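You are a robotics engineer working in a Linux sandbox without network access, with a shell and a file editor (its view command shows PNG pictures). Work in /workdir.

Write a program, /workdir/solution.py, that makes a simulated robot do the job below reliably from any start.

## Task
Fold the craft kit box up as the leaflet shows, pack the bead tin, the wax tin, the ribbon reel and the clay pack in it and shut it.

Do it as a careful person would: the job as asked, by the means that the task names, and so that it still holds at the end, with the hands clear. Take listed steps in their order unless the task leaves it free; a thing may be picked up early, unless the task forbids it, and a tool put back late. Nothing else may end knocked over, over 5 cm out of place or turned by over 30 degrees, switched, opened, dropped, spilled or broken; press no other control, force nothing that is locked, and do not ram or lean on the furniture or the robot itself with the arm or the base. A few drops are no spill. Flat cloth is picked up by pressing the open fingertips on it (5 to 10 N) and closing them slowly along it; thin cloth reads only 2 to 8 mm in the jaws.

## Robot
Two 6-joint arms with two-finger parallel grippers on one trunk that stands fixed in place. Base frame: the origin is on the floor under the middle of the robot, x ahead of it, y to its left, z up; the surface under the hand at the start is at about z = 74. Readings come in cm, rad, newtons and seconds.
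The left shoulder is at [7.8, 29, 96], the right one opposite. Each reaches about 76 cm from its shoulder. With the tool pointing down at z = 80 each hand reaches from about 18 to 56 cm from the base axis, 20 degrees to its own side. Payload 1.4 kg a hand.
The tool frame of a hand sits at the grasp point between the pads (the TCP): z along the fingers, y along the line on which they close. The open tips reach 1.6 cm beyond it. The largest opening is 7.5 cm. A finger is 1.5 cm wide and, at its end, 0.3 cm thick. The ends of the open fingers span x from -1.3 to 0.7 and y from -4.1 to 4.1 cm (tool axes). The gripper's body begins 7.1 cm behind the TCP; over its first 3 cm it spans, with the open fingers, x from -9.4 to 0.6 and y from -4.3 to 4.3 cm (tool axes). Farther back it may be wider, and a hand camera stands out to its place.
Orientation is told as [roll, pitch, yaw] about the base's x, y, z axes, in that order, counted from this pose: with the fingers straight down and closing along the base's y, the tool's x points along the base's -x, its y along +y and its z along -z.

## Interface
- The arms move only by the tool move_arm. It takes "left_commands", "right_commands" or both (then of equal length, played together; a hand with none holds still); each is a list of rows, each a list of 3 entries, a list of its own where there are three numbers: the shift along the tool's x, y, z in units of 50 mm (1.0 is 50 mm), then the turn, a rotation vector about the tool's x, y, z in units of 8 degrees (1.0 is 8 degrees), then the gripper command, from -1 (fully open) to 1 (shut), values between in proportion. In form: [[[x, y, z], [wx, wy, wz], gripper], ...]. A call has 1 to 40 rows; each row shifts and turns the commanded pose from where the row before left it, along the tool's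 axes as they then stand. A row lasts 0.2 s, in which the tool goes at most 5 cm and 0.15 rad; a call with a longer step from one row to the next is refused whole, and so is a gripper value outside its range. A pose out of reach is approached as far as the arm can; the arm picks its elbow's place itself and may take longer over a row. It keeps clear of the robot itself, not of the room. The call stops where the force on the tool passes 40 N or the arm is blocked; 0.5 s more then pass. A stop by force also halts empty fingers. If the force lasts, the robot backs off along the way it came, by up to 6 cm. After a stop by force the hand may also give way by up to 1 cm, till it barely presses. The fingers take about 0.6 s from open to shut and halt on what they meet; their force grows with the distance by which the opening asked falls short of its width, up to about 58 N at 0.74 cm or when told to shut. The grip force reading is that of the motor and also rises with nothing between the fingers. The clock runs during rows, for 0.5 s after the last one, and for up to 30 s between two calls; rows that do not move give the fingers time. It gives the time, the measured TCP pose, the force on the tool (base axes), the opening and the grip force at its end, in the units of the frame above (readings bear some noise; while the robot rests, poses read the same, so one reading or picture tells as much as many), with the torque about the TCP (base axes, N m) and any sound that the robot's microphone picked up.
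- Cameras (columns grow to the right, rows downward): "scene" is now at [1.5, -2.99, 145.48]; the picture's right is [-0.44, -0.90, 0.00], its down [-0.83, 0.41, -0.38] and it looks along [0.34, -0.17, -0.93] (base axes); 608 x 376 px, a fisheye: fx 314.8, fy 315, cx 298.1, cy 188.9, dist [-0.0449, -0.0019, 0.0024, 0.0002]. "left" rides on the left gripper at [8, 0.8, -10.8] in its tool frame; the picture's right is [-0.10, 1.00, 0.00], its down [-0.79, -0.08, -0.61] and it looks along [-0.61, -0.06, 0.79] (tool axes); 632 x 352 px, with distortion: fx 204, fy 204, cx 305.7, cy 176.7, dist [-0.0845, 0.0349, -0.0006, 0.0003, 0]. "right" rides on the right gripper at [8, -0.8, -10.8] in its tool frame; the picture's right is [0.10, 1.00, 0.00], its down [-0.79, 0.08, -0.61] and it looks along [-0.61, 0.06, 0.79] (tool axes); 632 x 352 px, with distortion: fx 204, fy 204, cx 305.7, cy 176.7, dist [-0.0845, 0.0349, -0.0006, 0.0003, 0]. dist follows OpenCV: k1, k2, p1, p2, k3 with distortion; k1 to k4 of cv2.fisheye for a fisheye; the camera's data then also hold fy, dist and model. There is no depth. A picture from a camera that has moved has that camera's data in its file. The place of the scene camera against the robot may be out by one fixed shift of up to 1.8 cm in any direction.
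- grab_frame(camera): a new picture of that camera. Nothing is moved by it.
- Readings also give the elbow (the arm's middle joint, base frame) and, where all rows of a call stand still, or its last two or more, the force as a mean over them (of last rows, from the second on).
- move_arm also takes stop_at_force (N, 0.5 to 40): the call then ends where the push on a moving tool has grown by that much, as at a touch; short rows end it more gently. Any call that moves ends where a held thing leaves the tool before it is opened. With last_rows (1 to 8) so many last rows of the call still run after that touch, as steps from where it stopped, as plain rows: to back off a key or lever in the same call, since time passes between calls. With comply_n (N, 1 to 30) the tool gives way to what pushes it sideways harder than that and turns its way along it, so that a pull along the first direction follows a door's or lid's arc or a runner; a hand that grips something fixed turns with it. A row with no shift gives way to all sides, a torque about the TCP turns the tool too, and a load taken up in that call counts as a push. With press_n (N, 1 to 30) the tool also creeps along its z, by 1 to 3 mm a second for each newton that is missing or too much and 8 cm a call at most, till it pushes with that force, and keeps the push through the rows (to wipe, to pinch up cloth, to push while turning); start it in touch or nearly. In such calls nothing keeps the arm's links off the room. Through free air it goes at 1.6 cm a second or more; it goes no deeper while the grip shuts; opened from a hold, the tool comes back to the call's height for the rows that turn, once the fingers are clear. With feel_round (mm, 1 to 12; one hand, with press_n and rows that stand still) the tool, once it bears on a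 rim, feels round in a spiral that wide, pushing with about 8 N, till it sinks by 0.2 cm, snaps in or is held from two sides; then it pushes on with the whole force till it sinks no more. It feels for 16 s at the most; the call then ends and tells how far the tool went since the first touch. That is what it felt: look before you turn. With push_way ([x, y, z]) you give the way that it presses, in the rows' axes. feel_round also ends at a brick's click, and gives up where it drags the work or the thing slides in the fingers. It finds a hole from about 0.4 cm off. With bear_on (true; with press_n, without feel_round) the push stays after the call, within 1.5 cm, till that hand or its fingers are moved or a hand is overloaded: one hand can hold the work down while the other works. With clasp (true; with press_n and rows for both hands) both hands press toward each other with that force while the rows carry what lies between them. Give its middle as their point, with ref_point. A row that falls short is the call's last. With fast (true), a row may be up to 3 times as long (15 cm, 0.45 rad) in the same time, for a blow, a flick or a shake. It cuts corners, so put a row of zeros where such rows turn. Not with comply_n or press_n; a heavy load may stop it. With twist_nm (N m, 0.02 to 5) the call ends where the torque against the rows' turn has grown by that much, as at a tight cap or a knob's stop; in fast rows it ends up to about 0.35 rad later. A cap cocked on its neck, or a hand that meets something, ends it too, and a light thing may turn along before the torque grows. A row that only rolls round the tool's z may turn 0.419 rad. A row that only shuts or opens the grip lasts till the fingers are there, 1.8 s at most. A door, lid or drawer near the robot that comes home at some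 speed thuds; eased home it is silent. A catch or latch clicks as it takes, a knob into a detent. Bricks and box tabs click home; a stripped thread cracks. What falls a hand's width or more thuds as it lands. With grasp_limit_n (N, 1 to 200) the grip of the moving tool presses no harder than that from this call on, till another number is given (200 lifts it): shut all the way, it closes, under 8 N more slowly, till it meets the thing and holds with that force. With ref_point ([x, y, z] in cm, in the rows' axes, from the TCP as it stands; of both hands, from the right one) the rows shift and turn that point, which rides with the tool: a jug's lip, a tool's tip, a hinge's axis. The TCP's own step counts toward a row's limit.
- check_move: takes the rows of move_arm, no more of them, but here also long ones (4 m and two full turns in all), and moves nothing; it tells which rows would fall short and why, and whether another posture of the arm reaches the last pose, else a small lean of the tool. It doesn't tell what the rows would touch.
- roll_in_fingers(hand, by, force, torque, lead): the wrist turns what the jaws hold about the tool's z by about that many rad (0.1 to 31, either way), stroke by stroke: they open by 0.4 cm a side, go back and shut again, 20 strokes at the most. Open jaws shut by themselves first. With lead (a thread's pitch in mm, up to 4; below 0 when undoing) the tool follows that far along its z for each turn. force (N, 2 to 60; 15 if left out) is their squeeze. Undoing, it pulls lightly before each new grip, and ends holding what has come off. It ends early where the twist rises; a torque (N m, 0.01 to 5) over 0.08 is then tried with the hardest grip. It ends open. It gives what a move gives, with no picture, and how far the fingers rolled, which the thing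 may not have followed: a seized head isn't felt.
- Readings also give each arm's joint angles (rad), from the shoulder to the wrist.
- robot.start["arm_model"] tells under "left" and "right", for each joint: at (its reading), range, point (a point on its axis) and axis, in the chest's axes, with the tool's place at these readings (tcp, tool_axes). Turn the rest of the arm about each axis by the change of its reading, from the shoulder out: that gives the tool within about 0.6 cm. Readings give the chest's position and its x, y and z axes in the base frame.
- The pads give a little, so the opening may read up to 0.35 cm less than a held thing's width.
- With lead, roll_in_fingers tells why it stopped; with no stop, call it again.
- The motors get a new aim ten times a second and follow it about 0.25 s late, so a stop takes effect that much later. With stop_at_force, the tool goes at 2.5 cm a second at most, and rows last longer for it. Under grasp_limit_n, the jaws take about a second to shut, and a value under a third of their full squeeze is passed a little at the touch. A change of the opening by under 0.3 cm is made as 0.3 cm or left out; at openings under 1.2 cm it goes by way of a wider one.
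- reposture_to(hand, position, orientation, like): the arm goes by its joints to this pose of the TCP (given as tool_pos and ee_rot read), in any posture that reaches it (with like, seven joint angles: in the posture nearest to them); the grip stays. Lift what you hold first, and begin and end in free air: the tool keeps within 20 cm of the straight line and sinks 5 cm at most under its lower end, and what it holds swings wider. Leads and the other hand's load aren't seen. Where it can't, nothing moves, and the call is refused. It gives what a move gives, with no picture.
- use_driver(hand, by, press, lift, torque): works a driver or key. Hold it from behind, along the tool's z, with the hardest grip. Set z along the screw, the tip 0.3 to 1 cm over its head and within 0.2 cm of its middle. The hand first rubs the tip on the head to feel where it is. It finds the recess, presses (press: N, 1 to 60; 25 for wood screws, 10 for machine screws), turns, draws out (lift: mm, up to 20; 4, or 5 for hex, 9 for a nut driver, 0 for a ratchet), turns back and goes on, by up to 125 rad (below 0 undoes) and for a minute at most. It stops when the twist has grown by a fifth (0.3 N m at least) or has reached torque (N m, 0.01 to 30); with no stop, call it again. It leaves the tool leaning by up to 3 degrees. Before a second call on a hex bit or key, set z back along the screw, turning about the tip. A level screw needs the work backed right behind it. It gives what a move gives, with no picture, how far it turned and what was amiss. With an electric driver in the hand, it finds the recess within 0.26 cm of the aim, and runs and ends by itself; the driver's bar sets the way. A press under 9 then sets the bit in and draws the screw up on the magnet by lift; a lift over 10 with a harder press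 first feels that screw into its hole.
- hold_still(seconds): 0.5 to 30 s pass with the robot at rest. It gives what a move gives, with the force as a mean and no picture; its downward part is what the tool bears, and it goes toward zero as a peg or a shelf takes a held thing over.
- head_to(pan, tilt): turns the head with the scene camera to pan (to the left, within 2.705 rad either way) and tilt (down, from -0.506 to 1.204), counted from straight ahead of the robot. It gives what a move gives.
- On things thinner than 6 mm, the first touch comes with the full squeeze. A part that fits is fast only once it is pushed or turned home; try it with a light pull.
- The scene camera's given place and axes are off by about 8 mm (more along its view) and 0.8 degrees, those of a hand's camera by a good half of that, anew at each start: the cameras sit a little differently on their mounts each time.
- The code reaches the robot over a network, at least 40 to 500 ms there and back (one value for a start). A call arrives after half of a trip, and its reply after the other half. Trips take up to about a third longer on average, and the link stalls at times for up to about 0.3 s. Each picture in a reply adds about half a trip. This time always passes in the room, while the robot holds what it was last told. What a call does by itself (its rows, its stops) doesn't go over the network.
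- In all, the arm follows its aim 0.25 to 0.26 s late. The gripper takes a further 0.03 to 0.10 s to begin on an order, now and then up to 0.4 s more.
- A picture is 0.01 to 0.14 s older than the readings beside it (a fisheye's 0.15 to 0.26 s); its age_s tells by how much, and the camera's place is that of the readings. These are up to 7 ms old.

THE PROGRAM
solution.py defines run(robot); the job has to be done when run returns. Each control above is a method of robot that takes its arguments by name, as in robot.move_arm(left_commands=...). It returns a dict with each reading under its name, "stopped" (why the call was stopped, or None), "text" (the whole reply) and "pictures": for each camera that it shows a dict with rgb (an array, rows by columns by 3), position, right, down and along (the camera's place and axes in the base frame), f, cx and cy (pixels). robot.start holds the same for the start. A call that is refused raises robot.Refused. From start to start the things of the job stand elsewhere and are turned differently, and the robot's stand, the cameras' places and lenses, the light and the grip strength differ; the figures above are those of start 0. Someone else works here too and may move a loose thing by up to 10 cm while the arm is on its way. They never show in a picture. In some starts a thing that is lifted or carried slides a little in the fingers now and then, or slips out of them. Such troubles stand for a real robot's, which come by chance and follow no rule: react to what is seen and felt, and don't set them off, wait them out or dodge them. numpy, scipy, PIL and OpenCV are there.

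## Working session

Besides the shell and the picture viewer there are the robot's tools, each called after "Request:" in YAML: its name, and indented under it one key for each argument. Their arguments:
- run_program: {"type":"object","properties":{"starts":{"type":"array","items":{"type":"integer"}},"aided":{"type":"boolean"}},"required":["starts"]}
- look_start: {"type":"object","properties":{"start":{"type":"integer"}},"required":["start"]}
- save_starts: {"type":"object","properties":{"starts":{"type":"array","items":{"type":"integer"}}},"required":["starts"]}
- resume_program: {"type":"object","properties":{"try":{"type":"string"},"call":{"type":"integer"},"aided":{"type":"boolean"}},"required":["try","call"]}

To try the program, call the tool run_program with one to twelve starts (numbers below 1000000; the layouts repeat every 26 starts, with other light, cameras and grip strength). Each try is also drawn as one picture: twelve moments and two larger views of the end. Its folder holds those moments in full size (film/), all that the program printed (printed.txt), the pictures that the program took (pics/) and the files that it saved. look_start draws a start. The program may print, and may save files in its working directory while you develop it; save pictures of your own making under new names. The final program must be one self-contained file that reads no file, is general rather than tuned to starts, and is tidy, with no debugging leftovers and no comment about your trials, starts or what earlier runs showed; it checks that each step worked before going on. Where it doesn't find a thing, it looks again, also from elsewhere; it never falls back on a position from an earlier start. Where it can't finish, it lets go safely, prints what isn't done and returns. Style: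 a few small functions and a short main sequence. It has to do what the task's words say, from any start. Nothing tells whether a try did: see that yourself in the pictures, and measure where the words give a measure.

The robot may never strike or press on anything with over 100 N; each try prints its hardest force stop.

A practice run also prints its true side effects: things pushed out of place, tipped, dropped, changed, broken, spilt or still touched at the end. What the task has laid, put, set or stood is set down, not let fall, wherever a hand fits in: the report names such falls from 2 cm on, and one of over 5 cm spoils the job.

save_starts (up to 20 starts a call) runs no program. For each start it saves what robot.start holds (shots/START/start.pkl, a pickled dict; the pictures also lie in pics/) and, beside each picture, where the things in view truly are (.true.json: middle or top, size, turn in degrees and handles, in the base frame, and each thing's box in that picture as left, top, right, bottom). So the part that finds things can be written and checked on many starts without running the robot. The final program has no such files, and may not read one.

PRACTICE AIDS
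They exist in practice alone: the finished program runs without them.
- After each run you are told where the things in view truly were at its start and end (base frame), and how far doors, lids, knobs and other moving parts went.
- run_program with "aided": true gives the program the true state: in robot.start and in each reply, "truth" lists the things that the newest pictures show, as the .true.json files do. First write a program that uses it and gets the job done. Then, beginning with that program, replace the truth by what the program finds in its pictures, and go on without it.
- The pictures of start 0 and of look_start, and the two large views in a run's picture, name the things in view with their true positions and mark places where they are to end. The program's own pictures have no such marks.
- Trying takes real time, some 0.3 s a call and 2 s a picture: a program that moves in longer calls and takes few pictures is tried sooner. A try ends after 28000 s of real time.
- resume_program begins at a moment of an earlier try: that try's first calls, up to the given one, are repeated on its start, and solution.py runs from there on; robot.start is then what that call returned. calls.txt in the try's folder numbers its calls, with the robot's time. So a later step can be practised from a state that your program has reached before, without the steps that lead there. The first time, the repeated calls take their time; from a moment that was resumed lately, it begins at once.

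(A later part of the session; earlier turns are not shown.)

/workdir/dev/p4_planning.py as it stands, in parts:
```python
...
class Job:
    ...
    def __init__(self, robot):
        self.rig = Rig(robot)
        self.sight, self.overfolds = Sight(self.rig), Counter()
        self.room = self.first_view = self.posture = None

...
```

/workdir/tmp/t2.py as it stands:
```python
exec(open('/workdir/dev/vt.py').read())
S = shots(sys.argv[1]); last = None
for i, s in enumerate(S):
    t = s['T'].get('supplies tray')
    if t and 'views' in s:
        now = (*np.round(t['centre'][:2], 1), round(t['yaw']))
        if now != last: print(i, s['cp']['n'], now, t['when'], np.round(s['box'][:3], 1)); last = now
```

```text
truly, at the start (base frame, cm): craft kit box middle [34.9, 7.7, 74.1], turned -21.0 degrees; bead tin middle [60.6, 5.2, 75.3], turned -122.0 degrees; craft kit box inside top [34.9, 7.8, 74.3], turned -21.0 degrees; wax tin middle [55.5, -2.9, 75.3], turned -122.0 degrees; ribbon reel middle [68.7, 0.1, 75.3], turned -122.0 degrees; clay pack middle [63.6, -8.0, 75.3], turned -122.0 degrees; craft kit box inner wall middle [29.4, -6.8, 74.1], turned to -0.0 degrees (shut 90.0, open 0.0); craft kit box back wall middle [38.4, 17.1, 74.1], turned to -0.0 degrees (shut 90.0, open 0.0); craft kit box wall top middle [30.3, -4.3, 74.1], turned to -0.0 degrees (shut 90.0, open 0.0); craft kit box left back ear middle [28.1, 20.9, 74.1], turned to 0.0 degrees (shut 90.0, open 0.0); craft kit box front wall middle [31.3, -1.8, 74.1], turned to -0.0 degrees (shut 90.0, open 0.0); craft kit box lid middle [41.8, 26.0, 74.1], turned to 0.0 degrees (shut 90.0, open 0.0); craft kit box right front ear middle [41.6, -5.8, 74.1], turned to -0.0 degrees (shut 90.0, open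 0.0); craft kit box left lid wing middle [32.5, 29.9, 74.1], turned to 0.0 degrees (shut 90.0, open 0.0); craft kit box left side middle [24.5, 11.6, 74.1], turned to 0.0 degrees (shut 90.0, open 0.0); craft kit box right back ear middle [48.8, 13.1, 74.1], turned to 0.0 degrees (shut 90.0, open 0.0)
truly, at the end (base frame, cm): craft kit box inside top [33.9, 12.6, 74.3], turned -12.0 degrees; craft kit box lid middle [34.0, 13.1, 78.9], turned to 93.2 degrees (shut 90.0, open 0.0); craft kit box left lid wing middle [26.1, 14.5, 77.0], turned to 97.0 degrees (shut 90.0, open 0.0); craft kit box left side middle [25.4, 14.2, 76.6], turned to 89.7 degrees (shut 90.0, open 0.0); craft kit box wall top middle [32.3, 5.2, 79.0], turned to 80.8 degrees (shut 90.0, open 0.0); craft kit box lid flap middle [32.5, 6.0, 76.8], turned to 86.5 degrees (shut 90.0, open 0.0); craft kit box right side middle [42.3, 10.7, 76.6], turned to 89.7 degrees (shut 90.0, open 0.0); craft kit box inner wall middle [32.4, 5.6, 76.7], turned to 98.2 degrees (shut 90.0, open 0.0); craft kit box front wall middle [32.3, 4.9, 76.6], turned to 89.5 degrees (shut 90.0, open 0.0); box folding leaflet middle [15.2, 59.5, 87.3], turned -42.0 degrees
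truly, parts that move: craft kit box inner wall turns from 90 (shut) to 0 (open) degrees: -0 at the start, -0 to 110.3 on the way, 98.2 at the end; craft kit box back wall turns from 90 (shut) to 0 (open) degrees: -0 at the start, -0.7 to 90.5 on the way, 87.4 at the end; craft kit box wall top turns from 90 (shut) to 0 (open) degrees: -0 at the start, -0 to 91.6 on the way, 80.8 at the end; craft kit box left back ear turns from 90 (shut) to 0 (open) degrees: 0 at the start, -10.4 to 171.1 on the way, 90.1 at the end; craft kit box front wall turns from 90 (shut) to 0 (open) degrees: -0 at the start, -0 to 91.2 on the way, 89.5 at the end; craft kit box lid turns from 90 (shut) to 0 (open) degrees: 0 at the start, -1.7 to 95.1 on the way, 93.2 at the end; craft kit box right front ear turns from 90 (shut) to 0 (open) degrees: -0 at the start, -12.8 to 160.4 on the way, 89.7 at the end; craft kit box left lid wing turns from 90 (shut) to 0 (open) degrees: 0 at the start, 0 to 158.2 on the way, 97 at the end

start 67: the program ran to its end; ended at 1915 s after 927 calls; force stops 0; side effects: none; picture: runs/070_start67/film.png
truly, at the start (base frame, cm): craft kit box middle [39.3, 17.2, 74.1], turned -61.0 degrees; bead tin middle [55.4, -5.6, 75.3], turned -44.0 degrees; craft kit box inside top [39.4, 17.2, 74.3], turned -61.0 degrees; wax tin middle [62.3, -12.4, 75.3], turned -44.0 degrees; ribbon reel middle [62.1, 1.2, 75.3], turned -44.0 degrees; clay pack middle [69.0, -5.5, 75.3], turned -44.0 degrees; craft kit box left side middle [34.0, 26.9, 74.1], turned to 0.0 degrees (shut 90.0, open 0.0); craft kit box front wall middle [30.4, 12.3, 74.1], turned to -0.0 degrees (shut 90.0, open 0.0); craft kit box left front ear middle [25.0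, 22.0, 74.1], turned to -0.0 degrees (shut 90.0, open 0.0); craft kit box wall top middle [28.0, 11.0, 74.1], turned to -0.0 degrees (shut 90.0, open 0.0); craft kit box inner wall middle [25.6, 9.8, 74.1], turned to 0.0 degrees (shut 90.0, open 0.0); craft kit box left back ear middle [42.8, 31.7, 74.1], turned to 0.0 degrees (shut 90.0, open 0.0); craft kit box back wall middle [48.1, 22.0, 74.1], turned to -0.0 degrees (shut 90.0, open 0.0); craft kit box right side middle [44.6, 7.4, 74.1], turned to 0.0 degrees (shut 90.0, open 0.0); craft kit box right front ear middle [35.6, 2.6, 74.1], turned to -0.0 degrees (shut 90.0, open 0.0); craft kit box right back ear middle [53.3, 12.3, 74.1], turned to 0.0 degrees (shut 90.0, open 0.0)
truly, at the end (base frame, cm): craft kit box middle [34.2, 0.9, 74.1], turned -5.0 degrees; craft kit box inside top [34.2, 1.1, 74.3], turned -5.0 degrees; craft kit box left back ear middle [28.9, 8.7, 76.6], turned to 89.4 degrees (shut 90.0, open 0.0); craft kit box back wall middle [34.9, 8.7, 76.6], turned to 87.5 degrees (shut 90.0, open 0.0); craft kit box wall top middle [33.6, -6.4, 79.0], turned to 77.8 degrees (shut 90.0, open 0.0); craft kit box front wall middle [33.6, -6.7, 76.6], turned to 89.6 degrees (shut 90.0, open 0.0); craft kit box inner wall middle [33.6, -6.0, 76.7], turned to 101.2 degrees (shut 90.0, open 0.0); craft kit box lid flap middle [33.7, -5.6, 76.4], turned to 84.9 degrees (shut 90.0, open 0.0); craft kit box lid middle [34.3, 1.6, 78.7], turned to 94.7 degrees (shut 90.0, open 0.0); craft kit box left lid wing middle [26.1, 2.1, 76.8], turned to 91.4 degrees (shut 90.0, open 0.0); craft kit box left side middle [25.6, 1.7, 76.6], turned to 89.7 degrees (shut 90.0, open 0.0); box folding leaflet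 middle [19.4, 58.3, 87.3], turned -41.0 degrees; craft kit box right side middle [42.8, 0.2, 76.6], turned to 89.7 degrees (shut 90.0, open 0.0); supplies tray middle [58.1, -6.8, 74.5], turned -39.0 degrees
truly, parts that move: craft kit box left side turns from 90 (shut) to 0 (open) degrees: 0 at the start, 0 to 145 on the way, 89.7 at the end; craft kit box front wall turns from 90 (shut) to 0 (open) degrees: -0 at the start, -0 to 91.9 on the way, 89.6 at the end; craft kit box left front ear turns from 90 (shut) to 0 (open) degrees: -0 at the start, -24.1 to 168.2 on the way, 89.6 at the end; craft kit box wall top turns from 90 (shut) to 0 (open) degrees: -0 at the start, -1.4 to 97.7 on the way, 77.8 at the end; craft kit box inner wall turns from 90 (shut) to 0 (open) degrees: 0 at the start, -4.1 to 116.1 on the way, 101.2 at the end; craft kit box left back ear turns from 90 (shut) to 0 (open) degrees: 0 at the start, -24.1 to 166.9 on the way, 89.4 at the end; craft kit box back wall turns from 90 (shut) to 0 (open) degrees: -0 at the start, -0.2 to 90.5 on the way, 87.5 at the end; craft kit box right side turns from 90 (shut) to 0 (open) degrees: 0 at the start, 0 to 143.2 on the way, 89.7 at the end

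start 72: the program ran to its end; ended at 1146 s after 536 calls; force stops 2, the hardest at 44 N; side effects: none; picture: runs/070_start72/film.png
truly, at the start (base frame, cm): craft kit box middle [39.7, 16.0, 74.1], turned -31.0 degrees; bead tin middle [58.8, -4.1, 75.3], turned -17.0 degrees; craft kit box inside top [39.7, 16.2, 74.3], turned -31.0 degrees; wax tin middle [68.0, -6.9, 75.3], turned -17.0 degrees; ribbon reel middle [61.6, 5.1, 75.3], turned -17.0 degrees; clay pack middle [70.8, 2.2, 75.3], turned -17.0 degrees; craft kit box inner wall middle [31.7, 2.7, 74.1], turned to 0.0 degrees (shut 90.0, open 0.0); craft kit box left side middle [30.1, 21.7, 74.1], turned to 0.0 degrees (shut 90.0, open 0.0); craft kit box left front ear middle [24.9, 12.9, 74.1], turned to -0.0 degrees (shut 90.0, open 0.0); craft kit box wall top middle [33.1, 5.0, 74.1], turned to -0.0 degrees (shut 90.0, open 0.0); craft kit box front wall middle [34.5, 7.4, 74.1], turned to -0.0 degrees (shut 90.0, open 0.0); craft kit box left back ear middle [35.3, 30.3, 74.1], turned to 0.0 degrees (shut 90.0, open 0.0); craft kit box right front ear middle [43.9, 1.6, 74.1], turned to -0.0 degrees (shut 90.0, open 0.0); craft kit box back wall middle [44.8, 24.7, 74.1], turned to -0.0 degrees (shut 90.0, open 0.0); craft kit box right side middle [49.2, 10.3, 74.1], turned to 0.0 degrees (shut 90.0, open 0.0); craft kit box left lid wing middle [41.3, 38.3, 74.1], turned to 0.0 degrees (shut 90.0, open 0.0)
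truly, at the end (base frame, cm): craft kit box middle [36.7, -2.9, 74.1], turned 7.0 degrees; craft kit box inside top [36.6, -2.7, 74.3], turned 7.0 degrees; craft kit box wall top middle [37.6, -10.2, 79.0], turned to 90.4 degrees (shut 90.0, open 0.0); craft kit box front wall middle [37.6, -10.5, 76.6], turned to 89.4 degrees (shut 90.0, open 0.0); craft kit box inner wall middle [37.5, -9.8, 76.6], turned to 88.8 degrees (shut 90.0, open 0.0); craft kit box lid flap middle [37.5, -9.4, 76.7], turned to 86.0 degrees (shut 90.0, open 0.0); craft kit box left side middle [28.1, -4.0, 76.6], turned to 89.7 degrees (shut 90.0, open 0.0); craft kit box back wall middle [35.7, 4.8, 76.6], turned to 87.5 degrees (shut 90.0, open 0.0); craft kit box left lid wing middle [28.6, -3.5, 77.0], turned to 94.4 degrees (shut 90.0, open 0.0); craft kit box left back ear middle [29.9, 3.7, 76.6], turned to 89.4 degrees (shut 90.0, open 0.0); craft kit box lid middle [36.6, -2.2, 78.8], turned to 93.7 degrees (shut 90.0, open 0.0); box folding leaflet middle [19.3, 57.7, 87.3], turned -59.0 degrees; craft kit box right side middle [45.3, -1.8, 76.6], turned to 89.9 degrees (shut 90.0, open 0.0)
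truly, parts that move: craft kit box inner wall turns from 90 (shut) to 0 (open) degrees: 0 at the start, -0.9 to 107.5 on the way, 88.8 at the end; craft kit box left side turns from 90 (shut) to 0 (open) degrees: 0 at the start, 0 to 146.9 on the way, 89.7 at the end; craft kit box left front ear turns from 90 (shut) to 0 (open) degrees: -0 at the start, -23.6 to 168.6 on the way, 89.6 at the end; craft kit box wall top turns from 90 (shut) to 0 (open) degrees: -0 at the start, -4.9 to 98.2 on the way, 90.4 at the end; craft kit box front wall turns from 90 (shut) to 0 (open) degrees: -0 at the start, -21.7 to 90.6 on the way, 89.4 at the end; craft kit box left back ear turns from 90 (shut) to 0 (open) degrees: 0 at the start, -23.7 to 170.3 on the way, 89.4 at the end; craft kit box right front ear turns from 90 (shut) to 0 (open) degrees: -0 at the start, -16.3 to 119.3 on the way, 89.6 at the end; craft kit box back wall turns from 90 (shut) to 0 (open) degrees: -0 at the start, -0.2 to 90.5 on the way, 87.5 at the end

start 73: the program ran to its end; ended at 1441 s after 623 calls; force stops 0; side effects: none; picture: runs/070_start73/film.png
truly, at the start (base frame, cm): craft kit box middle [42.5, 20.7, 74.1], turned -52.0 degrees; bead tin middle [57.6, 2.5, 75.3], turned -137.0 degrees; craft kit box inside top [42.6, 20.8, 74.3], turned -52.0 degrees; wax tin middle [50.5, -4.0, 75.3], turned -137.0 degrees; ribbon reel middle [64.0, -4.6, 75.3], turned -137.0 degrees; clay pack middle [57.0, -11.1, 75.3], turned -137.0 degrees; craft kit box wall top middle [32.4, 12.8, 74.1], turned to -0.0 degrees (shut 90.0, open 0.0); craft kit box inner wall middle [30.3, 11.1, 74.1], turned to 0.0 degrees (shut 90.0, open 0.0); craft kit box front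 wall middle [34.6, 14.4, 74.1], turned to -0.0 degrees (shut 90.0, open 0.0); craft kit box left front ear middle [27.6, 23.0, 74.1], turned to -0.0 degrees (shut 90.0, open 0.0); craft kit box right front ear middle [41.3, 5.7, 74.1], turned to -0.0 degrees (shut 90.0, open 0.0); craft kit box left side middle [35.7, 29.4, 74.1], turned to 0.0 degrees (shut 90.0, open 0.0); craft kit box right side middle [49.3, 12.0, 74.1], turned to 0.0 degrees (shut 90.0, open 0.0); craft kit box back wall middle [50.4, 26.9, 74.1], turned to -0.0 degrees (shut 90.0, open 0.0); craft kit box left back ear middle [43.6, 35.5, 74.1], turned to 0.0 degrees (shut 90.0, open 0.0); craft kit box right back ear middle [57.2, 18.2, 74.1], turned to 0.0 degrees (shut 90.0, open 0.0)
truly, at the end (base frame, cm): craft kit box middle [37.9, 13.2, 74.1], turned 167.0 degrees; craft kit box wall top middle [39.5, 20.4, 79.0], turned to 88.3 degrees (shut 90.0, open 0.0); craft kit box front wall middle [39.6, 20.7, 76.6], turned to 89.4 degrees (shut 90.0, open 0.0); craft kit box inner wall middle [39.4, 20.0, 76.6], turned to 90.8 degrees (shut 90.0, open 0.0); craft kit box lid flap middle [39.3, 19.6, 76.7], turned to 85.9 degrees (shut 90.0, open 0.0); craft kit box right lid wing middle [29.9, 14.6, 77.0], turned to 92.7 degrees (shut 90.0, open 0.0); craft kit box right side middle [29.4, 15.1, 76.6], turned to 89.7 degrees (shut 90.0, open 0.0); craft kit box lid middle [37.7, 12.5, 78.8], turned to 93.8 degrees (shut 90.0, open 0.0); craft kit box right back ear middle [30.5, 7.4, 76.6], turned to 89.4 degrees (shut 90.0, open 0.0); craft kit box back wall middle [36.2, 5.6, 76.6], turned to 87.5 degrees (shut 90.0, open 0.0); craft kit box left side middle [46.3, 11.3, 76.6], turned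 to 89.7 degrees (shut 90.0, open 0.0); box folding leaflet middle [22.7, 60.9, 87.3], turned -47.0 degrees; supplies tray middle [57.4, -4.5, 74.5], turned -138.0 degrees
truly, parts that move: craft kit box wall top turns from 90 (shut) to 0 (open) degrees: -0 at the start, -0.1 to 96.1 on the way, 88.3 at the end; craft kit box inner wall turns from 90 (shut) to 0 (open) degrees: 0 at the start, 0 to 119.7 on the way, 90.8 at the end; craft kit box front wall turns from 90 (shut) to 0 (open) degrees: -0 at the start, -0 to 90.7 on the way, 89.4 at the end; craft kit box left front ear turns from 90 (shut) to 0 (open) degrees: -0 at the start, -11.9 to 153.9 on the way, 89.6 at the end; craft kit box right front ear turns from 90 (shut) to 0 (open) degrees: -0 at the start, -18.4 to 157.9 on the way, 89.6 at the end; craft kit box left side turns from 90 (shut) to 0 (open) degrees: 0 at the start, 0 to 141.6 on the way, 89.7 at the end; craft kit box right side turns from 90 (shut) to 0 (open) degrees: 0 at the start, 0 to 144.8 on the way, 89.7 at the end; craft kit box back wall turns from 90 (shut) to 0 (open) degrees: -0 at the start, -1 to 90.5 on the way, 87.5 at the end

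start 64: the program ran to its end; ended at 1401 s after 652 calls; force stops 2, the hardest at 40 N; side effects: none; picture: runs/070_start64/film.png
truly, at the start (base frame, cm): craft kit box middle [42.0, 11.6, 74.1], turned -82.0 degrees; bead tin middle [27.8, -20.9, 75.3], turned -38.0 degrees; craft kit box inside top [42.2, 11.6, 74.3], turned -82.0 degrees; wax tin middle [35.4, -26.7, 75.3], turned -38.0 degrees; ribbon reel middle [33.7, -13.3, 75.3], turned -38.0 degrees; clay pack middle [41.3, -19.1, 75.3], turned -38.0 degrees; craft kit box inner wall middle [26.7, 9.3, 74.1], turned to 0.0 degrees (shut 90.0, open 0.0); craft kit box wall top middle [29.4, 9.7, 74.1], turned to -0.0 degrees (shut 90.0, open 0.0); craft kit box front wall middle [32.1, 10.1, 74.1], turned to -0.0 degrees (shut 90.0, open 0.0); craft kit box right front ear middle [33.5, -0.9, 74.1], turned to -0.0 degrees (shut 90.0, open 0.0); craft kit box left front ear middle [30.3, 21.0, 74.1], turned to -0.0 degrees (shut 90.0, open 0.0); supplies tray middle [34.5, -20.0, 74.5], turned -38.0 degrees; craft kit box right side middle [43.7, 0.6, 74.1], turned to 0.0 degrees (shut 90.0, open 0.0); craft kit box left side middle [40.4, 22.5, 74.1], turned to 0.0 degrees (shut 90.0, open 0.0); craft kit box back wall middle [52.0, 13.1, 74.1], turned to -0.0 degrees (shut 90.0, open 0.0); craft kit box right back ear middle [53.6, 2.1, 74.1], turned to 0.0 degrees (shut 90.0, open 0.0)
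truly, at the end (base frame, cm): craft kit box middle [40.7, 8.3, 74.1], turned -158.0 degrees; bead tin middle [39.3, 4.7, 75.2], turned 104.0 degrees; wax tin middle [36.4, 9.0, 75.2], turned -3.0 degrees; clay pack middle [42.2, 11.5, 75.2], turned 20.0 degrees; craft kit box wall top middle [38.0, 15.1, 79.0], turned to 79.3 degrees (shut 90.0, open 0.0); craft kit box front wall middle [37.9, 15.4, 76.6], turned to 89.5 degrees (shut 90.0, open 0.0); craft kit box right front ear middle [32.7, 13.0, 76.6], turned to 89.6 degrees (shut 90.0, open 0.0); craft kit box inner wall middle [38.1, 14.8, 76.7], turned to 99.7 degrees (shut 90.0, open 0.0); supplies tray middle [34.5, -20.1, 74.5], turned -38.0 degrees; craft kit box lid flap middle [38.3, 14.3, 76.3], turned to 84.6 degrees (shut 90.0, open 0.0); craft kit box lid middle [41.0, 7.6, 78.6], turned to 95.1 degrees (shut 90.0, open 0.0); craft kit box right side middle [32.7, 5.1, 76.6], turned to 89.7 degrees (shut 90.0, open 0.0); craft kit box right lid wing middle [33.4, 4.8, 76.8], turned to 94.2 degrees (shut 90.0, open 0.0); craft kit box left side middle [48.8, 11.5, 76.6], turned to 89.7 degrees (shut 90.0, open 0.0); craft kit box right back ear middle [37.9, -0.7, 76.6], turned to 89.4 degrees (shut 90.0, open 0.0); craft kit box back wall middle [43.6, 1.1, 76.6], turned to 87.6 degrees (shut 90.0, open 0.0)
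truly, parts that move: craft kit box inner wall turns from 90 (shut) to 0 (open) degrees: 0 at the start, 0 to 107.8 on the way, 99.7 at the end; craft kit box wall top turns from 90 (shut) to 0 (open) degrees: -0 at the start, -0 to 90.2 on the way, 79.3 at the end; craft kit box front wall turns from 90 (shut) to 0 (open) degrees: -0 at the start, -0 to 90.7 on the way, 89.5 at the end; craft kit box right front ear turns from 90 (shut) to 0 (open) degrees: -0 at the start, -29.4 to 159.4 on the way, 89.6 at the end; craft kit box left front ear turns from 90 (shut) to 0 (open) degrees: -0 at the start, -13.5 to 148 on the way, 89.6 at the end; craft kit box right side turns from 90 (shut) to 0 (open) degrees: 0 at the start, 0 to 148.1 on the way, 89.7 at the end; craft kit box left side turns from 90 (shut) to 0 (open) degrees: 0 at the start, 0 to 142 on the way, 89.7 at the end; craft kit box back wall turns from 90 (shut) to 0 (open) degrees: -0 at the start, -1.1 to 90.5 on the way, 87.6 at the end

start 75: the program ran to its end; ended at 1461 s after 696 calls; force stops 1, the hardest at 40 N; side effects: none; picture: runs/070_start75/film.png
truly, at the start (base frame, cm): craft kit box middle [31.6, 20.5, 74.1], turned -103.0 degrees; bead tin middle [32.0, -12.4, 75.3], turned -74.0 degrees; craft kit box inside top [31.7, 20.5, 74.3], turned -103.0 degrees; wax tin middle [34.6, -21.7, 75.3], turned -74.0 degrees; ribbon reel middle [41.2, -9.8, 75.3], turned -74.0 degrees; clay pack middle [43.8, -19.1, 75.3], turned -74.0 degrees; craft kit box right side middle [29.1, 9.7, 74.1], turned to 0.0 degrees (shut 90.0, open 0.0); craft kit box right back ear middle [38.9, 7.5, 74.1], turned to 0.0 degrees (shut 90.0, open 0.0); craft kit box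 back wall middle [41.4, 18.3, 74.1], turned to -0.0 degrees (shut 90.0, open 0.0); craft kit box right front ear middle [19.1, 12.0, 74.1], turned to -0.0 degrees (shut 90.0, open 0.0); craft kit box front wall middle [21.8, 22.8, 74.1], turned to -0.0 degrees (shut 90.0, open 0.0); craft kit box wall top middle [19.1, 23.4, 74.1], turned to -0.0 degrees (shut 90.0, open 0.0); craft kit box left side middle [34.0, 31.3, 74.1], turned to 0.0 degrees (shut 90.0, open 0.0); craft kit box inner wall middle [16.5, 24.0, 74.1], turned to -0.0 degrees (shut 90.0, open 0.0); craft kit box right lid wing middle [48.8, 6.3, 74.1], turned to 0.0 degrees (shut 90.0, open 0.0); supplies tray middle [37.9, -15.8, 74.5], turned -74.0 degrees
truly, at the end (base frame, cm): craft kit box middle [37.8, 14.3, 74.1], turned -164.0 degrees; craft kit box wall top middle [35.8, 21.4, 79.0], turned to 80.6 degrees (shut 90.0, open 0.0); craft kit box front wall middle [35.7, 21.7, 76.6], turned to 89.5 degrees (shut 90.0, open 0.0); craft kit box inner wall middle [35.9, 21.1, 76.7], turned to 98.5 degrees (shut 90.0, open 0.0); craft kit box lid flap middle [36.0, 20.6, 76.5], turned to 85.4 degrees (shut 90.0, open 0.0); craft kit box lid middle [38.0, 13.7, 78.7], turned to 94.3 degrees (shut 90.0, open 0.0); craft kit box right lid wing middle [30.1, 11.7, 76.9], turned to 92.7 degrees (shut 90.0, open 0.0); craft kit box right side middle [29.5, 12.0, 76.6], turned to 89.8 degrees (shut 90.0, open 0.0); supplies tray middle [37.9, -16.2, 74.5], turned -75.0 degrees; craft kit box left side middle [46.1, 16.7, 76.6], turned to 89.8 degrees (shut 90.0, open 0.0); craft kit box right back ear middle [34.1, 5.6, 76.6], turned to 89.4 degrees (shut 90.0, open 0.0); craft kit box back wall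 middle [39.9, 6.9, 76.6], turned to 87.5 degrees (shut 90.0, open 0.0); box folding leaflet middle [54.9, 56.1, 87.3], turned -95.0 degrees
truly, parts that move: craft kit box right side turns from 90 (shut) to 0 (open) degrees: 0 at the start, 0 to 144.3 on the way, 89.8 at the end; craft kit box right back ear turns from 90 (shut) to 0 (open) degrees: 0 at the start, -16.6 to 158.4 on the way, 89.4 at the end; craft kit box back wall turns from 90 (shut) to 0 (open) degrees: -0 at the start, -1 to 90.5 on the way, 87.5 at the end; craft kit box right front ear turns from 90 (shut) to 0 (open) degrees: -0 at the start, -16.5 to 156.9 on the way, 89.6 at the end; craft kit box front wall turns from 90 (shut) to 0 (open) degrees: -0 at the start, -0 to 91.1 on the way, 89.5 at the end; craft kit box wall top turns from 90 (shut) to 0 (open) degrees: -0 at the start, -0 to 91.1 on the way, 80.6 at the end; craft kit box left side turns from 90 (shut) to 0 (open) degrees: 0 at the start, 0 to 143.8 on the way, 89.8 at the end; craft kit box inner wall turns from 90 (shut) to 0 (open) degrees: -0 at the start, -0 to 109.3 on the way, 98.5 at the end

start 59: the program ran to its end; ended at 1612 s after 720 calls; force stops 0; side effects: none; picture: runs/070_start59/film.png
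truly, at the start (base frame, cm): craft kit box middle [35.3, 19.2, 74.1], turned -98.0 degrees; bead tin middle [50.0, -12.3, 75.3], turned -149.0 degrees; craft kit box inside top [35.4, 19.1, 74.3], turned -98.0 degrees; wax tin middle [41.7, -17.2, 75.3], turned -149.0 degrees; ribbon reel middle [54.9, -20.5, 75.3], turned -149.0 degrees; clay pack middle [46.6, -25.4, 75.3], turned -149.0 degrees; craft kit box right side middle [33.7, 8.2, 74.1], turned to 0.0 degrees (shut 90.0, open 0.0); craft kit box right front ear middle [23.6, 9.6, 74.1], turned to -0.0 degrees (shut 90.0, open 0.0); craft kit box right back ear middle [43.7, 6.8, 74.1], turned to 0.0 degrees (shut 90.0, open 0.0); craft kit box front wall middle [25.3, 20.6, 74.1], turned to -0.0 degrees (shut 90.0, open 0.0); craft kit box wall top middle [22.6, 20.9, 74.1], turned to -0.0 degrees (shut 90.0, open 0.0); craft kit box back wall middle [45.3, 17.7, 74.1], turned to -0.0 degrees (shut 90.0, open 0.0); craft kit box inner wall middle [19.9, 21.3, 74.1], turned to 0.0 degrees (shut 90.0, open 0.0); craft kit box left side middle [36.8, 30.1, 74.1], turned to 0.0 degrees (shut 90.0, open 0.0); craft kit box right lid wing middle [53.6, 6.4, 74.1], turned to 0.0 degrees (shut 90.0, open 0.0); supplies tray middle [48.3, -18.9, 74.5], turned -149.0 degrees
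truly, at the end (base frame, cm): craft kit box middle [33.7, 1.2, 74.1], turned 9.0 degrees; craft kit box inside top [33.7, 1.3, 74.3], turned 9.0 degrees; craft kit box back wall middle [32.5, 8.8, 76.6], turned to 87.5 degrees (shut 90.0, open 0.0); craft kit box wall top middle [34.9, -6.1, 79.0], turned to 84.2 degrees (shut 90.0, open 0.0); craft kit box front wall middle [34.9, -6.4, 76.6], turned to 89.4 degrees (shut 90.0, open 0.0); craft kit box inner wall middle [34.8, -5.7, 76.7], turned to 94.9 degrees (shut 90.0, open 0.0); craft kit box lid flap middle [34.7, -5.3, 76.7], turned to 85.7 degrees (shut 90.0, open 0.0); craft kit box lid middle [33.6, 1.9, 78.8], turned to 93.9 degrees (shut 90.0, open 0.0); supplies tray middle [48.3, -18.9, 74.5], turned -149.0 degrees; craft kit box left lid wing middle [25.6, 0.3, 76.9], turned to 91.5 degrees (shut 90.0, open 0.0); craft kit box left side middle [25.2, -0.2, 76.6], turned to 90.7 degrees (shut 90.0, open 0.0); craft kit box right side middle [42.3, 2.5, 76.6], turned to 89.7 degrees (shut 90.0, open 0.0); box folding leaflet middle [54.9, 57.1, 87.3], turned -89.0 degrees
truly, parts that move: craft kit box right side turns from 90 (shut) to 0 (open) degrees: 0 at the start, 0 to 145.2 on the way, 89.7 at the end; craft kit box right front ear turns from 90 (shut) to 0 (open) degrees: -0 at the start, -22.8 to 163.6 on the way, 89.9 at the end; craft kit box right back ear turns from 90 (shut) to 0 (open) degrees: 0 at the start, -22.8 to 167.3 on the way, 89.4 at the end; craft kit box front wall turns from 90 (shut) to 0 (open) degrees: -0 at the start, -0 to 91.8 on the way, 89.4 at the end; craft kit box wall top turns from 90 (shut) to 0 (open) degrees: -0 at the start, -0.1 to 157.7 on the way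, 84.2 at the end; craft kit box back wall turns from 90 (shut) to 0 (open) degrees: -0 at the start, -0.9 to 90.5 on the way, 87.5 at the end; craft kit box inner wall turns from 90 (shut) to 0 (open) degrees: 0 at the start, -2.8 to 110.8 on the way, 94.9 at the end; craft kit box left side turns from 90 (shut) to 0 (open) degrees: 0 at the start, 0 to 143.4 on the way, 90.7 at the end

start 61: the program ran to its end; ended at 1419 s after 604 calls; force stops 0; side effects: none; picture: runs/070_start61/film.png
truly, at the start (base frame, cm): craft kit box middle [35.2, 16.8, 74.1], turned -88.0 degrees; bead tin middle [40.4, -6.2, 75.3], turned -148.0 degrees; craft kit box inside top [35.4, 16.8, 74.3], turned -88.0 degrees; wax tin middle [32.3, -11.3, 75.3], turned -148.0 degrees; ribbon reel middle [45.5, -14.4, 75.3], turned -148.0 degrees; clay pack middle [37.3, -19.4, 75.3], turned -148.0 degrees; craft kit box front wall middle [25.2, 16.4, 74.1], turned to -0.0 degrees (shut 90.0, open 0.0); craft kit box back wall middle [45.3, 17.2, 74.1], turned to -0.0 degrees (shut 90.0, open 0.0); craft kit box left side middle [34.8, 27.8, 74.1], turned to 0.0 degrees (shut 90.0, open 0.0); craft kit box right side middle [35.7, 5.7, 74.1], turned to 0.0 degrees (shut 90.0, open 0.0); craft kit box wall top middle [22.4, 16.3, 74.1], turned to -0.0 degrees (shut 90.0, open 0.0); craft kit box left front ear middle [24.6, 27.4, 74.1], turned to -0.0 degrees (shut 90.0, open 0.0); craft kit box right front ear middle [25.4, 5.3, 74.1], turned to -0.0 degrees (shut 90.0, open 0.0); craft kit box inner wall middle [19.7, 16.2, 74.1], turned to 0.0 degrees (shut 90.0, open 0.0); craft kit box left back ear middle [44.8, 28.2, 74.1], turned to 0.0 degrees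 (shut 90.0, open 0.0); craft kit box right back ear middle [45.7, 6.2, 74.1], turned to 0.0 degrees (shut 90.0, open 0.0)
truly, at the end (base frame, cm): craft kit box middle [30.0, 13.1, 74.1], turned 178.0 degrees; craft kit box inside top [30.0, 12.9, 74.3], turned 178.0 degrees; craft kit box wall top middle [30.2, 20.4, 79.0], turned to 89.7 degrees (shut 90.0, open 0.0); craft kit box front wall middle [30.2, 20.8, 76.6], turned to 89.5 degrees (shut 90.0, open 0.0); craft kit box right front ear middle [24.5, 20.6, 76.6], turned to 89.6 degrees (shut 90.0, open 0.0); craft kit box inner wall middle [30.2, 20.1, 76.6], turned to 90.6 degrees (shut 90.0, open 0.0); craft kit box lid flap middle [30.2, 19.7, 76.5], turned to 84.0 degrees (shut 90.0, open 0.0); craft kit box lid middle [30.0, 12.4, 78.7], turned to 94.3 degrees (shut 90.0, open 0.0); craft kit box right lid wing middle [21.9, 12.9, 76.9], turned to 93.7 degrees (shut 90.0, open 0.0); craft kit box right side middle [21.4, 13.3, 76.6], turned to 89.7 degrees (shut 90.0, open 0.0); craft kit box left side middle [38.7, 12.8, 76.6], turned to 89.7 degrees (shut 90.0, open 0.0); supplies tray middle [38.8, -12.6, 74.5], turned -147.0 degrees; craft kit box back wall middle [29.8, 5.3, 76.6], turned to 87.5 degrees (shut 90.0, open 0.0); box folding leaflet middle [55.4, 59.6, 87.3], turned -89.0 degrees
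truly, parts that move: craft kit box front wall turns from 90 (shut) to 0 (open) degrees: -0 at the start, -0 to 90.7 on the way, 89.5 at the end; craft kit box back wall turns from 90 (shut) to 0 (open) degrees: -0 at the start, -1.1 to 90.5 on the way, 87.5 at the end; craft kit box left side turns from 90 (shut) to 0 (open) degrees: 0 at the start, 0 to 143.8 on the way, 89.7 at the end; craft kit box right side turns from 90 (shut) to 0 (open) degrees: 0 at the start, 0 to 146.5 on the way, 89.7 at the end; craft kit box wall top turns from 90 (shut) to 0 (open) degrees: -0 at the start, -0 to 98.1 on the way, 89.7 at the end; craft kit box left front ear turns from 90 (shut) to 0 (open) degrees: -0 at the start, -18.3 to 165 on the way, 89.6 at the end; craft kit box right front ear turns from 90 (shut) to 0 (open) degrees: -0 at the start, -26 to 168.6 on the way, 89.6 at the end; craft kit box inner wall turns from 90 (shut) to 0 (open) degrees: 0 at the start, 0 to 106.7 on the way, 90.6 at the end

start 70: the program ran to its end; ended at 1468 s after 601 calls; force stops 1, the hardest at 45 N; side effects: none; picture: runs/070_start70/film.png
truly, at the start (base frame, cm): craft kit box middle [31.8, 15.6, 74.1], turned -104.0 degrees; bead tin middle [44.9, -18.9, 75.3], turned 89.0 degrees; craft kit box inside top [32.0, 15.5, 74.3], turned -104.0 degrees; wax tin middle [45.0, -9.3, 75.3], turned 89.0 degrees; ribbon reel middle [35.3, -18.8, 75.3], turned 89.0 degrees; clay pack middle [35.4, -9.2, 75.3], turned 89.0 degrees; supplies tray middle [40.1, -14.0, 74.5], turned 89.0 degrees; craft kit box right side middle [29.2, 4.8, 74.1], turned to 0.0 degrees (shut 90.0, open 0.0); craft kit box back wall middle [41.6, 13.2, 74.1], turned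 to -0.0 degrees (shut 90.0, open 0.0); craft kit box right back ear middle [38.9, 2.5, 74.1], turned to 0.0 degrees (shut 90.0, open 0.0); craft kit box front wall middle [22.0, 18.0, 74.1], turned to -0.0 degrees (shut 90.0, open 0.0); craft kit box right front ear middle [19.2, 7.3, 74.1], turned to -0.0 degrees (shut 90.0, open 0.0); craft kit box wall top middle [19.4, 18.7, 74.1], turned to -0.0 degrees (shut 90.0, open 0.0); craft kit box left side middle [34.5, 26.3, 74.1], turned to 0.0 degrees (shut 90.0, open 0.0); craft kit box inner wall middle [16.8, 19.3, 74.1], turned to -0.0 degrees (shut 90.0, open 0.0); craft kit box left back ear middle [44.2, 23.9, 74.1], turned to 0.0 degrees (shut 90.0, open 0.0)
truly, at the end (base frame, cm): craft kit box middle [37.5, 13.5, 74.1], turned -176.0 degrees; craft kit box wall top middle [37.0, 20.8, 78.9], turned to 93.8 degrees (shut 90.0, open 0.0); craft kit box front wall middle [37.0, 21.2, 76.6], turned to 89.4 degrees (shut 90.0, open 0.0); craft kit box inner wall middle [37.0, 20.5, 76.5], turned to 85.4 degrees (shut 90.0, open 0.0); craft kit box lid flap middle [37.1, 20.0, 76.7], turned to 85.8 degrees (shut 90.0, open 0.0); craft kit box lid middle [37.5, 12.8, 78.8], turned to 93.8 degrees (shut 90.0, open 0.0); craft kit box right lid wing middle [29.5, 12.6, 77.0], turned to 94.7 degrees (shut 90.0, open 0.0); craft kit box right side middle [28.8, 13.0, 76.6], turned to 89.7 degrees (shut 90.0, open 0.0); supplies tray middle [40.2, -14.1, 74.5], turned 89.0 degrees; craft kit box left side middle [46.1, 14.0, 76.6], turned to 89.7 degrees (shut 90.0, open 0.0); craft kit box right back ear middle [32.0, 5.8, 76.6], turned to 89.4 degrees (shut 90.0, open 0.0); craft kit box back wall middle [38.0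, 5.8, 76.6], turned to 87.5 degrees (shut 90.0, open 0.0); box folding leaflet middle [56.8, 56.9, 87.3], turned -85.0 degrees
truly, parts that move: craft kit box right side turns from 90 (shut) to 0 (open) degrees: 0 at the start, 0 to 142.4 on the way, 89.7 at the end; craft kit box back wall turns from 90 (shut) to 0 (open) degrees: -0 at the start, -1.4 to 90.5 on the way, 87.5 at the end; craft kit box right back ear turns from 90 (shut) to 0 (open) degrees: 0 at the start, -15.3 to 162.6 on the way, 89.4 at the end; craft kit box front wall turns from 90 (shut) to 0 (open) degrees: -0 at the start, -0 to 90.7 on the way, 89.4 at the end; craft kit box right front ear turns from 90 (shut) to 0 (open) degrees: -0 at the start, -15.3 to 163.7 on the way, 89.6 at the end; craft kit box wall top turns from 90 (shut) to 0 (open) degrees: -0 at the start, -0 to 97.2 on the way, 93.8 at the end; craft kit box left side turns from 90 (shut) to 0 (open) degrees: 0 at the start, 0 to 142.6 on the way, 89.7 at the end; craft kit box inner wall turns from 90 (shut) to 0 (open) degrees: -0 at the start, -0 to 107 on the way, 85.4 at the end
```

```bash
cd /workdir; head -1 runs/070_start66/log.txt; sed -n '/== down/,/== pack/p' runs/070_start66/log.txt | grep -v "look " | cut -c1-150; python3 tmp/t2.py 070_start66; for d in runs/070_start*; do echo "$(basename $d) $(grep '^== ' $d/log.txt | awk '{printf "%s:%s ", $2, substr($4,2)}') slides $(grep -c 'slide ' $d/log.txt) halts $(grep -c HALTED $d/log.txt) $(grep -E "items" $d/log.txt | tr -s ' ') $(grep -c seen $d/log.txt) $(grep FAILED $d/log.txt)"; done
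```

```text
room [63.2 -0.2 59.6] [15.2 59.4 51.9] [34.9 7.7 y69] 
== down c468 t1000 real 1570
 pick c475 wax tin l5 30.0,4.2 True w4.1 dz0.4 F4
   close True -1.8,-3.5
 lay c484 wax tin l0 -2.00,-3.25 h120 True dz0.2 F8
   lies wax  True -1.3,-4.0 -1.0,-4.5,1.2
 pick c492 bead tin l5 30.0,4.8 True w4.7 dz0.5 F5
   close False 3.7,3.2
 lay c501 bead tin l3 3.70,3.25 h180 True dz0.4 F5
   lies bead True 4.3,2.9 4.6,3.1,1.2
   lies wax  False -1.3,-4.0 -1.0,-4.5,1.2
   slide l2 59,35,218 37,9,98 38,9,98
 pick c517 clay pack r25 45.0,3.8 True w4.0 dz-0.0 F4
   close True 5.7,-3.8
 lay c533 clay pack r11 3.70,-3.25 h-0 True dz0.4 F6
   lies clay True 5.0,-4.4 4.6,-4.3,1.2
 draw c538 [57.8  1.3 59.6] [-3.4  2.1 -0. ] true 62.6,-1.3,74.5 y58
   lies wax  True -1.0,-4.7 -1.2,-4.8,1.2
 draw c543 [58.2  1.1 57.9] [-3.5  2.  -0. ] true 56.3,-1.1,74.5 y39
   slide l1 36,11,90 34,15,60 34,15,61
 pick c559 ribbon reel r12 38.0,4.6 True w4.9 dz0.2 F4
   close True -1.5,3.4
 lay c568 ribbon reel r5 -2.00,3.25 h-0 True dz0.1 F5
   lies ribb True -1.6,3.3 -1.6,3.0,1.2
   items 4.0,2.8,1.2 -1.1,-4.8,1.2 -1.6,3.0,1.2 4.6,-4.4,1.2
== pack c571 t1195 real 1792
24 119 (62.1, -1.4, -122) 118 [40.  20.5 20.9]
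51 226 (62.2, -1.2, -123) 222 [42.5  9.2 56.1]
53 233 (62.5, -1.3, -122) 230 [42.4  9.1 56.1]
68 288 (62.6, -1.3, -122) 287 [ 37.7  -3.3 115.6]
126 545 (56.3, -1.1, -141) 542 [35.7 11.1 90.4]
070_start53 sides:335 ears:585 front:675 back:701 tuck:1036 down:1036 pack:1204 shut:1288  slides 12 halts 1  items 4.4,-3.6,1.2 -1.4,3.0,1.2 3.7,3.6,1.2 -1.4,-3.2,1.2 2 
070_start55 sides:329 ears:565 front:677 back:719 tuck:1102 down:1102 pack:1283 shut:1351  slides 11 halts 2  items 2.8,-3.0,1.2 -2.9,3.2,1.2 4.1,3.8,1.2 -2.8,-3.0,1.2 2 
070_start58 sides:289 ears:537 front:628 back:712 tuck:1113 down:1113 pack:1341 shut:1406  slides 14 halts 2  items 3.6,2.7,1.2 -1.1,-3.1,1.2 3.9,-3.4,1.2 -1.9,2.9,1.2 2 
070_start59 sides:259 ears:601 front:913 back:953 tuck:1354 down:1354 pack:1532 shut:1611  slides 17 halts 2  items 3.4,3.3,1.2 -2.7,3.4,1.2 3.7,-3.1,1.2 -2.3,-3.8,1.2 2 
070_start61 sides:251 ears:533 front:758 back:809 tuck:1111 down:1111 pack:1337 shut:1417  slides 13 halts 4  items 2.1,-2.4,1.2 -2.7,3.3,1.2 3.2,3.2,1.2 -2.5,-3.6,1.2 2 
070_start64 sides:277 ears:557 front:746 back:787 tuck:1097 down:1097 pack:1326 shut:1400  slides 14 halts 2  items 3.0,-2.8,1.2 -1.9,-3.8,1.2 3.4,3.1,1.2 -2.2,2.5,1.2 2 
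070_start66 sides:333 ears:586 front:670 back:708 tuck:1000 down:1000 pack:1195 shut:1256  slides 14 halts 4  items 4.0,2.8,1.2 -1.1,-4.8,1.2 -1.6,3.0,1.2 4.6,-4.4,1.2 2 
070_start67 sides:305 ears:550 front:1148 back:1245 tuck:1607 down:1607 pack:1839 shut:1914  slides 15 halts 5  items 4.1,2.9,1.2 -2.2,3.3,1.2 -1.4,-3.2,1.2 3.7,-3.2,1.2 2 
070_start70 sides:284 ears:567 front:759 back:798 tuck:1137 down:1137 pack:1383 shut:1467  slides 12 halts 2  items 1.8,-2.8,1.2 -3.1,-3.0,1.2 2.5,3.5,1.2 -2.7,3.6,1.2 2 
070_start72 sides:315 ears:507 front:594 back:638 tuck:894 down:894 pack:1070 shut:1145  slides 8 halts 4  items 3.4,-3.4,1.2 -1.8,-3.2,1.2 4.6,3.1,1.2 -2.2,3.1,1.2 2 
070_start73 sides:318 ears:608 front:785 back:825 tuck:1184 down:1184 pack:1344 shut:1440  slides 16 halts 1  items 3.3,3.6,1.2 -2.0,4.1,1.2 4.3,-3.0,1.2 -2.4,-2.8,1.2 2 
070_start75 sides:260 ears:496 front:598 back:631 tuck:1033 down:1033 pack:1389 shut:1461  slides 13 halts 3  items 2.7,-2.5,1.2 -3.2,4.0,1.2 4.5,3.2,1.2 -2.1,-2.7,1.2 2 
```

```bash
cd /workdir && for d in runs/070_start*; do echo -n "$(basename $d): $(grep ' tip ' $d/log.txt | grep -oE '( t[0-9]+)?\] .*' | grep -oE 'B[0-9]+| t[0-9]+' | tr '\n' ' ')"; awk '/== back/{f=1} /== tuck/{f=0} f' $d/log.txt | grep -E "^ (catch|overfold)|HALTED" | sed -E 's/ c[0-9]+ t[0-9]+ #[0-9]+ \[[^]]*\]//; s/ (B|L|LS|RS|lbe|rbe|lfe|rfe|F|T|I)-?[0-9]+//g; s/catch/c/; s/overfold/O/; s/ +HALTED c[0-9]+ (.{7}).*/ H(\1)/' | tr '\n' ' ' | tr -s ' '; echo; done
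```

```text
070_start53:  t3 B19  c rw25 c rw72 O rw95 c H(stopped) c lw77 O lw94 c tk28 c tk58 
070_start55:  t12 B14  c rw19 c rw77 O rw97 H(stopped) c lw67 O lw89 H(stopped) c tk31 c tk60 
070_start58:  t13 B14 B31  H(stopped) c lw40 c lw92 c rw30 c rw81 O rw94 c c c c tk30 c tk59 
070_start59: B27  c lw27 c lw72 O lw92 c c rw4 c rw26 c rw78 O rw94 c tk28 c tk58 
070_start61: B30  c lw27 c lw75 O lw96 c rw27 c rw74 O rw94 c tk25 c tk60 
070_start64: B23  H(stopped) c lw76 O lw95 c c rw27 c rw78 O rw95 c tk28 c tk59 
070_start66: B30  H(stopped) c rw76 O rw97 c lw29 c lw86 O lw98 H(stopped) H(stopped) c tk62 
070_start67: B9 B31  c lw28 c lw82 O lw92 c rw24 c rw68 O rw89 c H(stopped) H(stopped) c tk52 
070_start70: B30  c lw21 c lw36 c lw70 O lw92 c rw26 c rw78 O rw95 c tk20 c tk34 c tk56 
070_start72: B30  H(stopped) c lw79 O lw95 H(stopped) c rw82 O rw96 c tk26 c tk59 
070_start73: B29  c c rw28 c rw75 O rw93 c lw22 c lw71 O lw92 c tk27 c tk55 O lw99 
070_start75: B24  c lw17 c lw37 c lw78 O lw92 c H(stopped) c rw39 c rw78 O rw93 c tk3 c tk24 c tk47 
```

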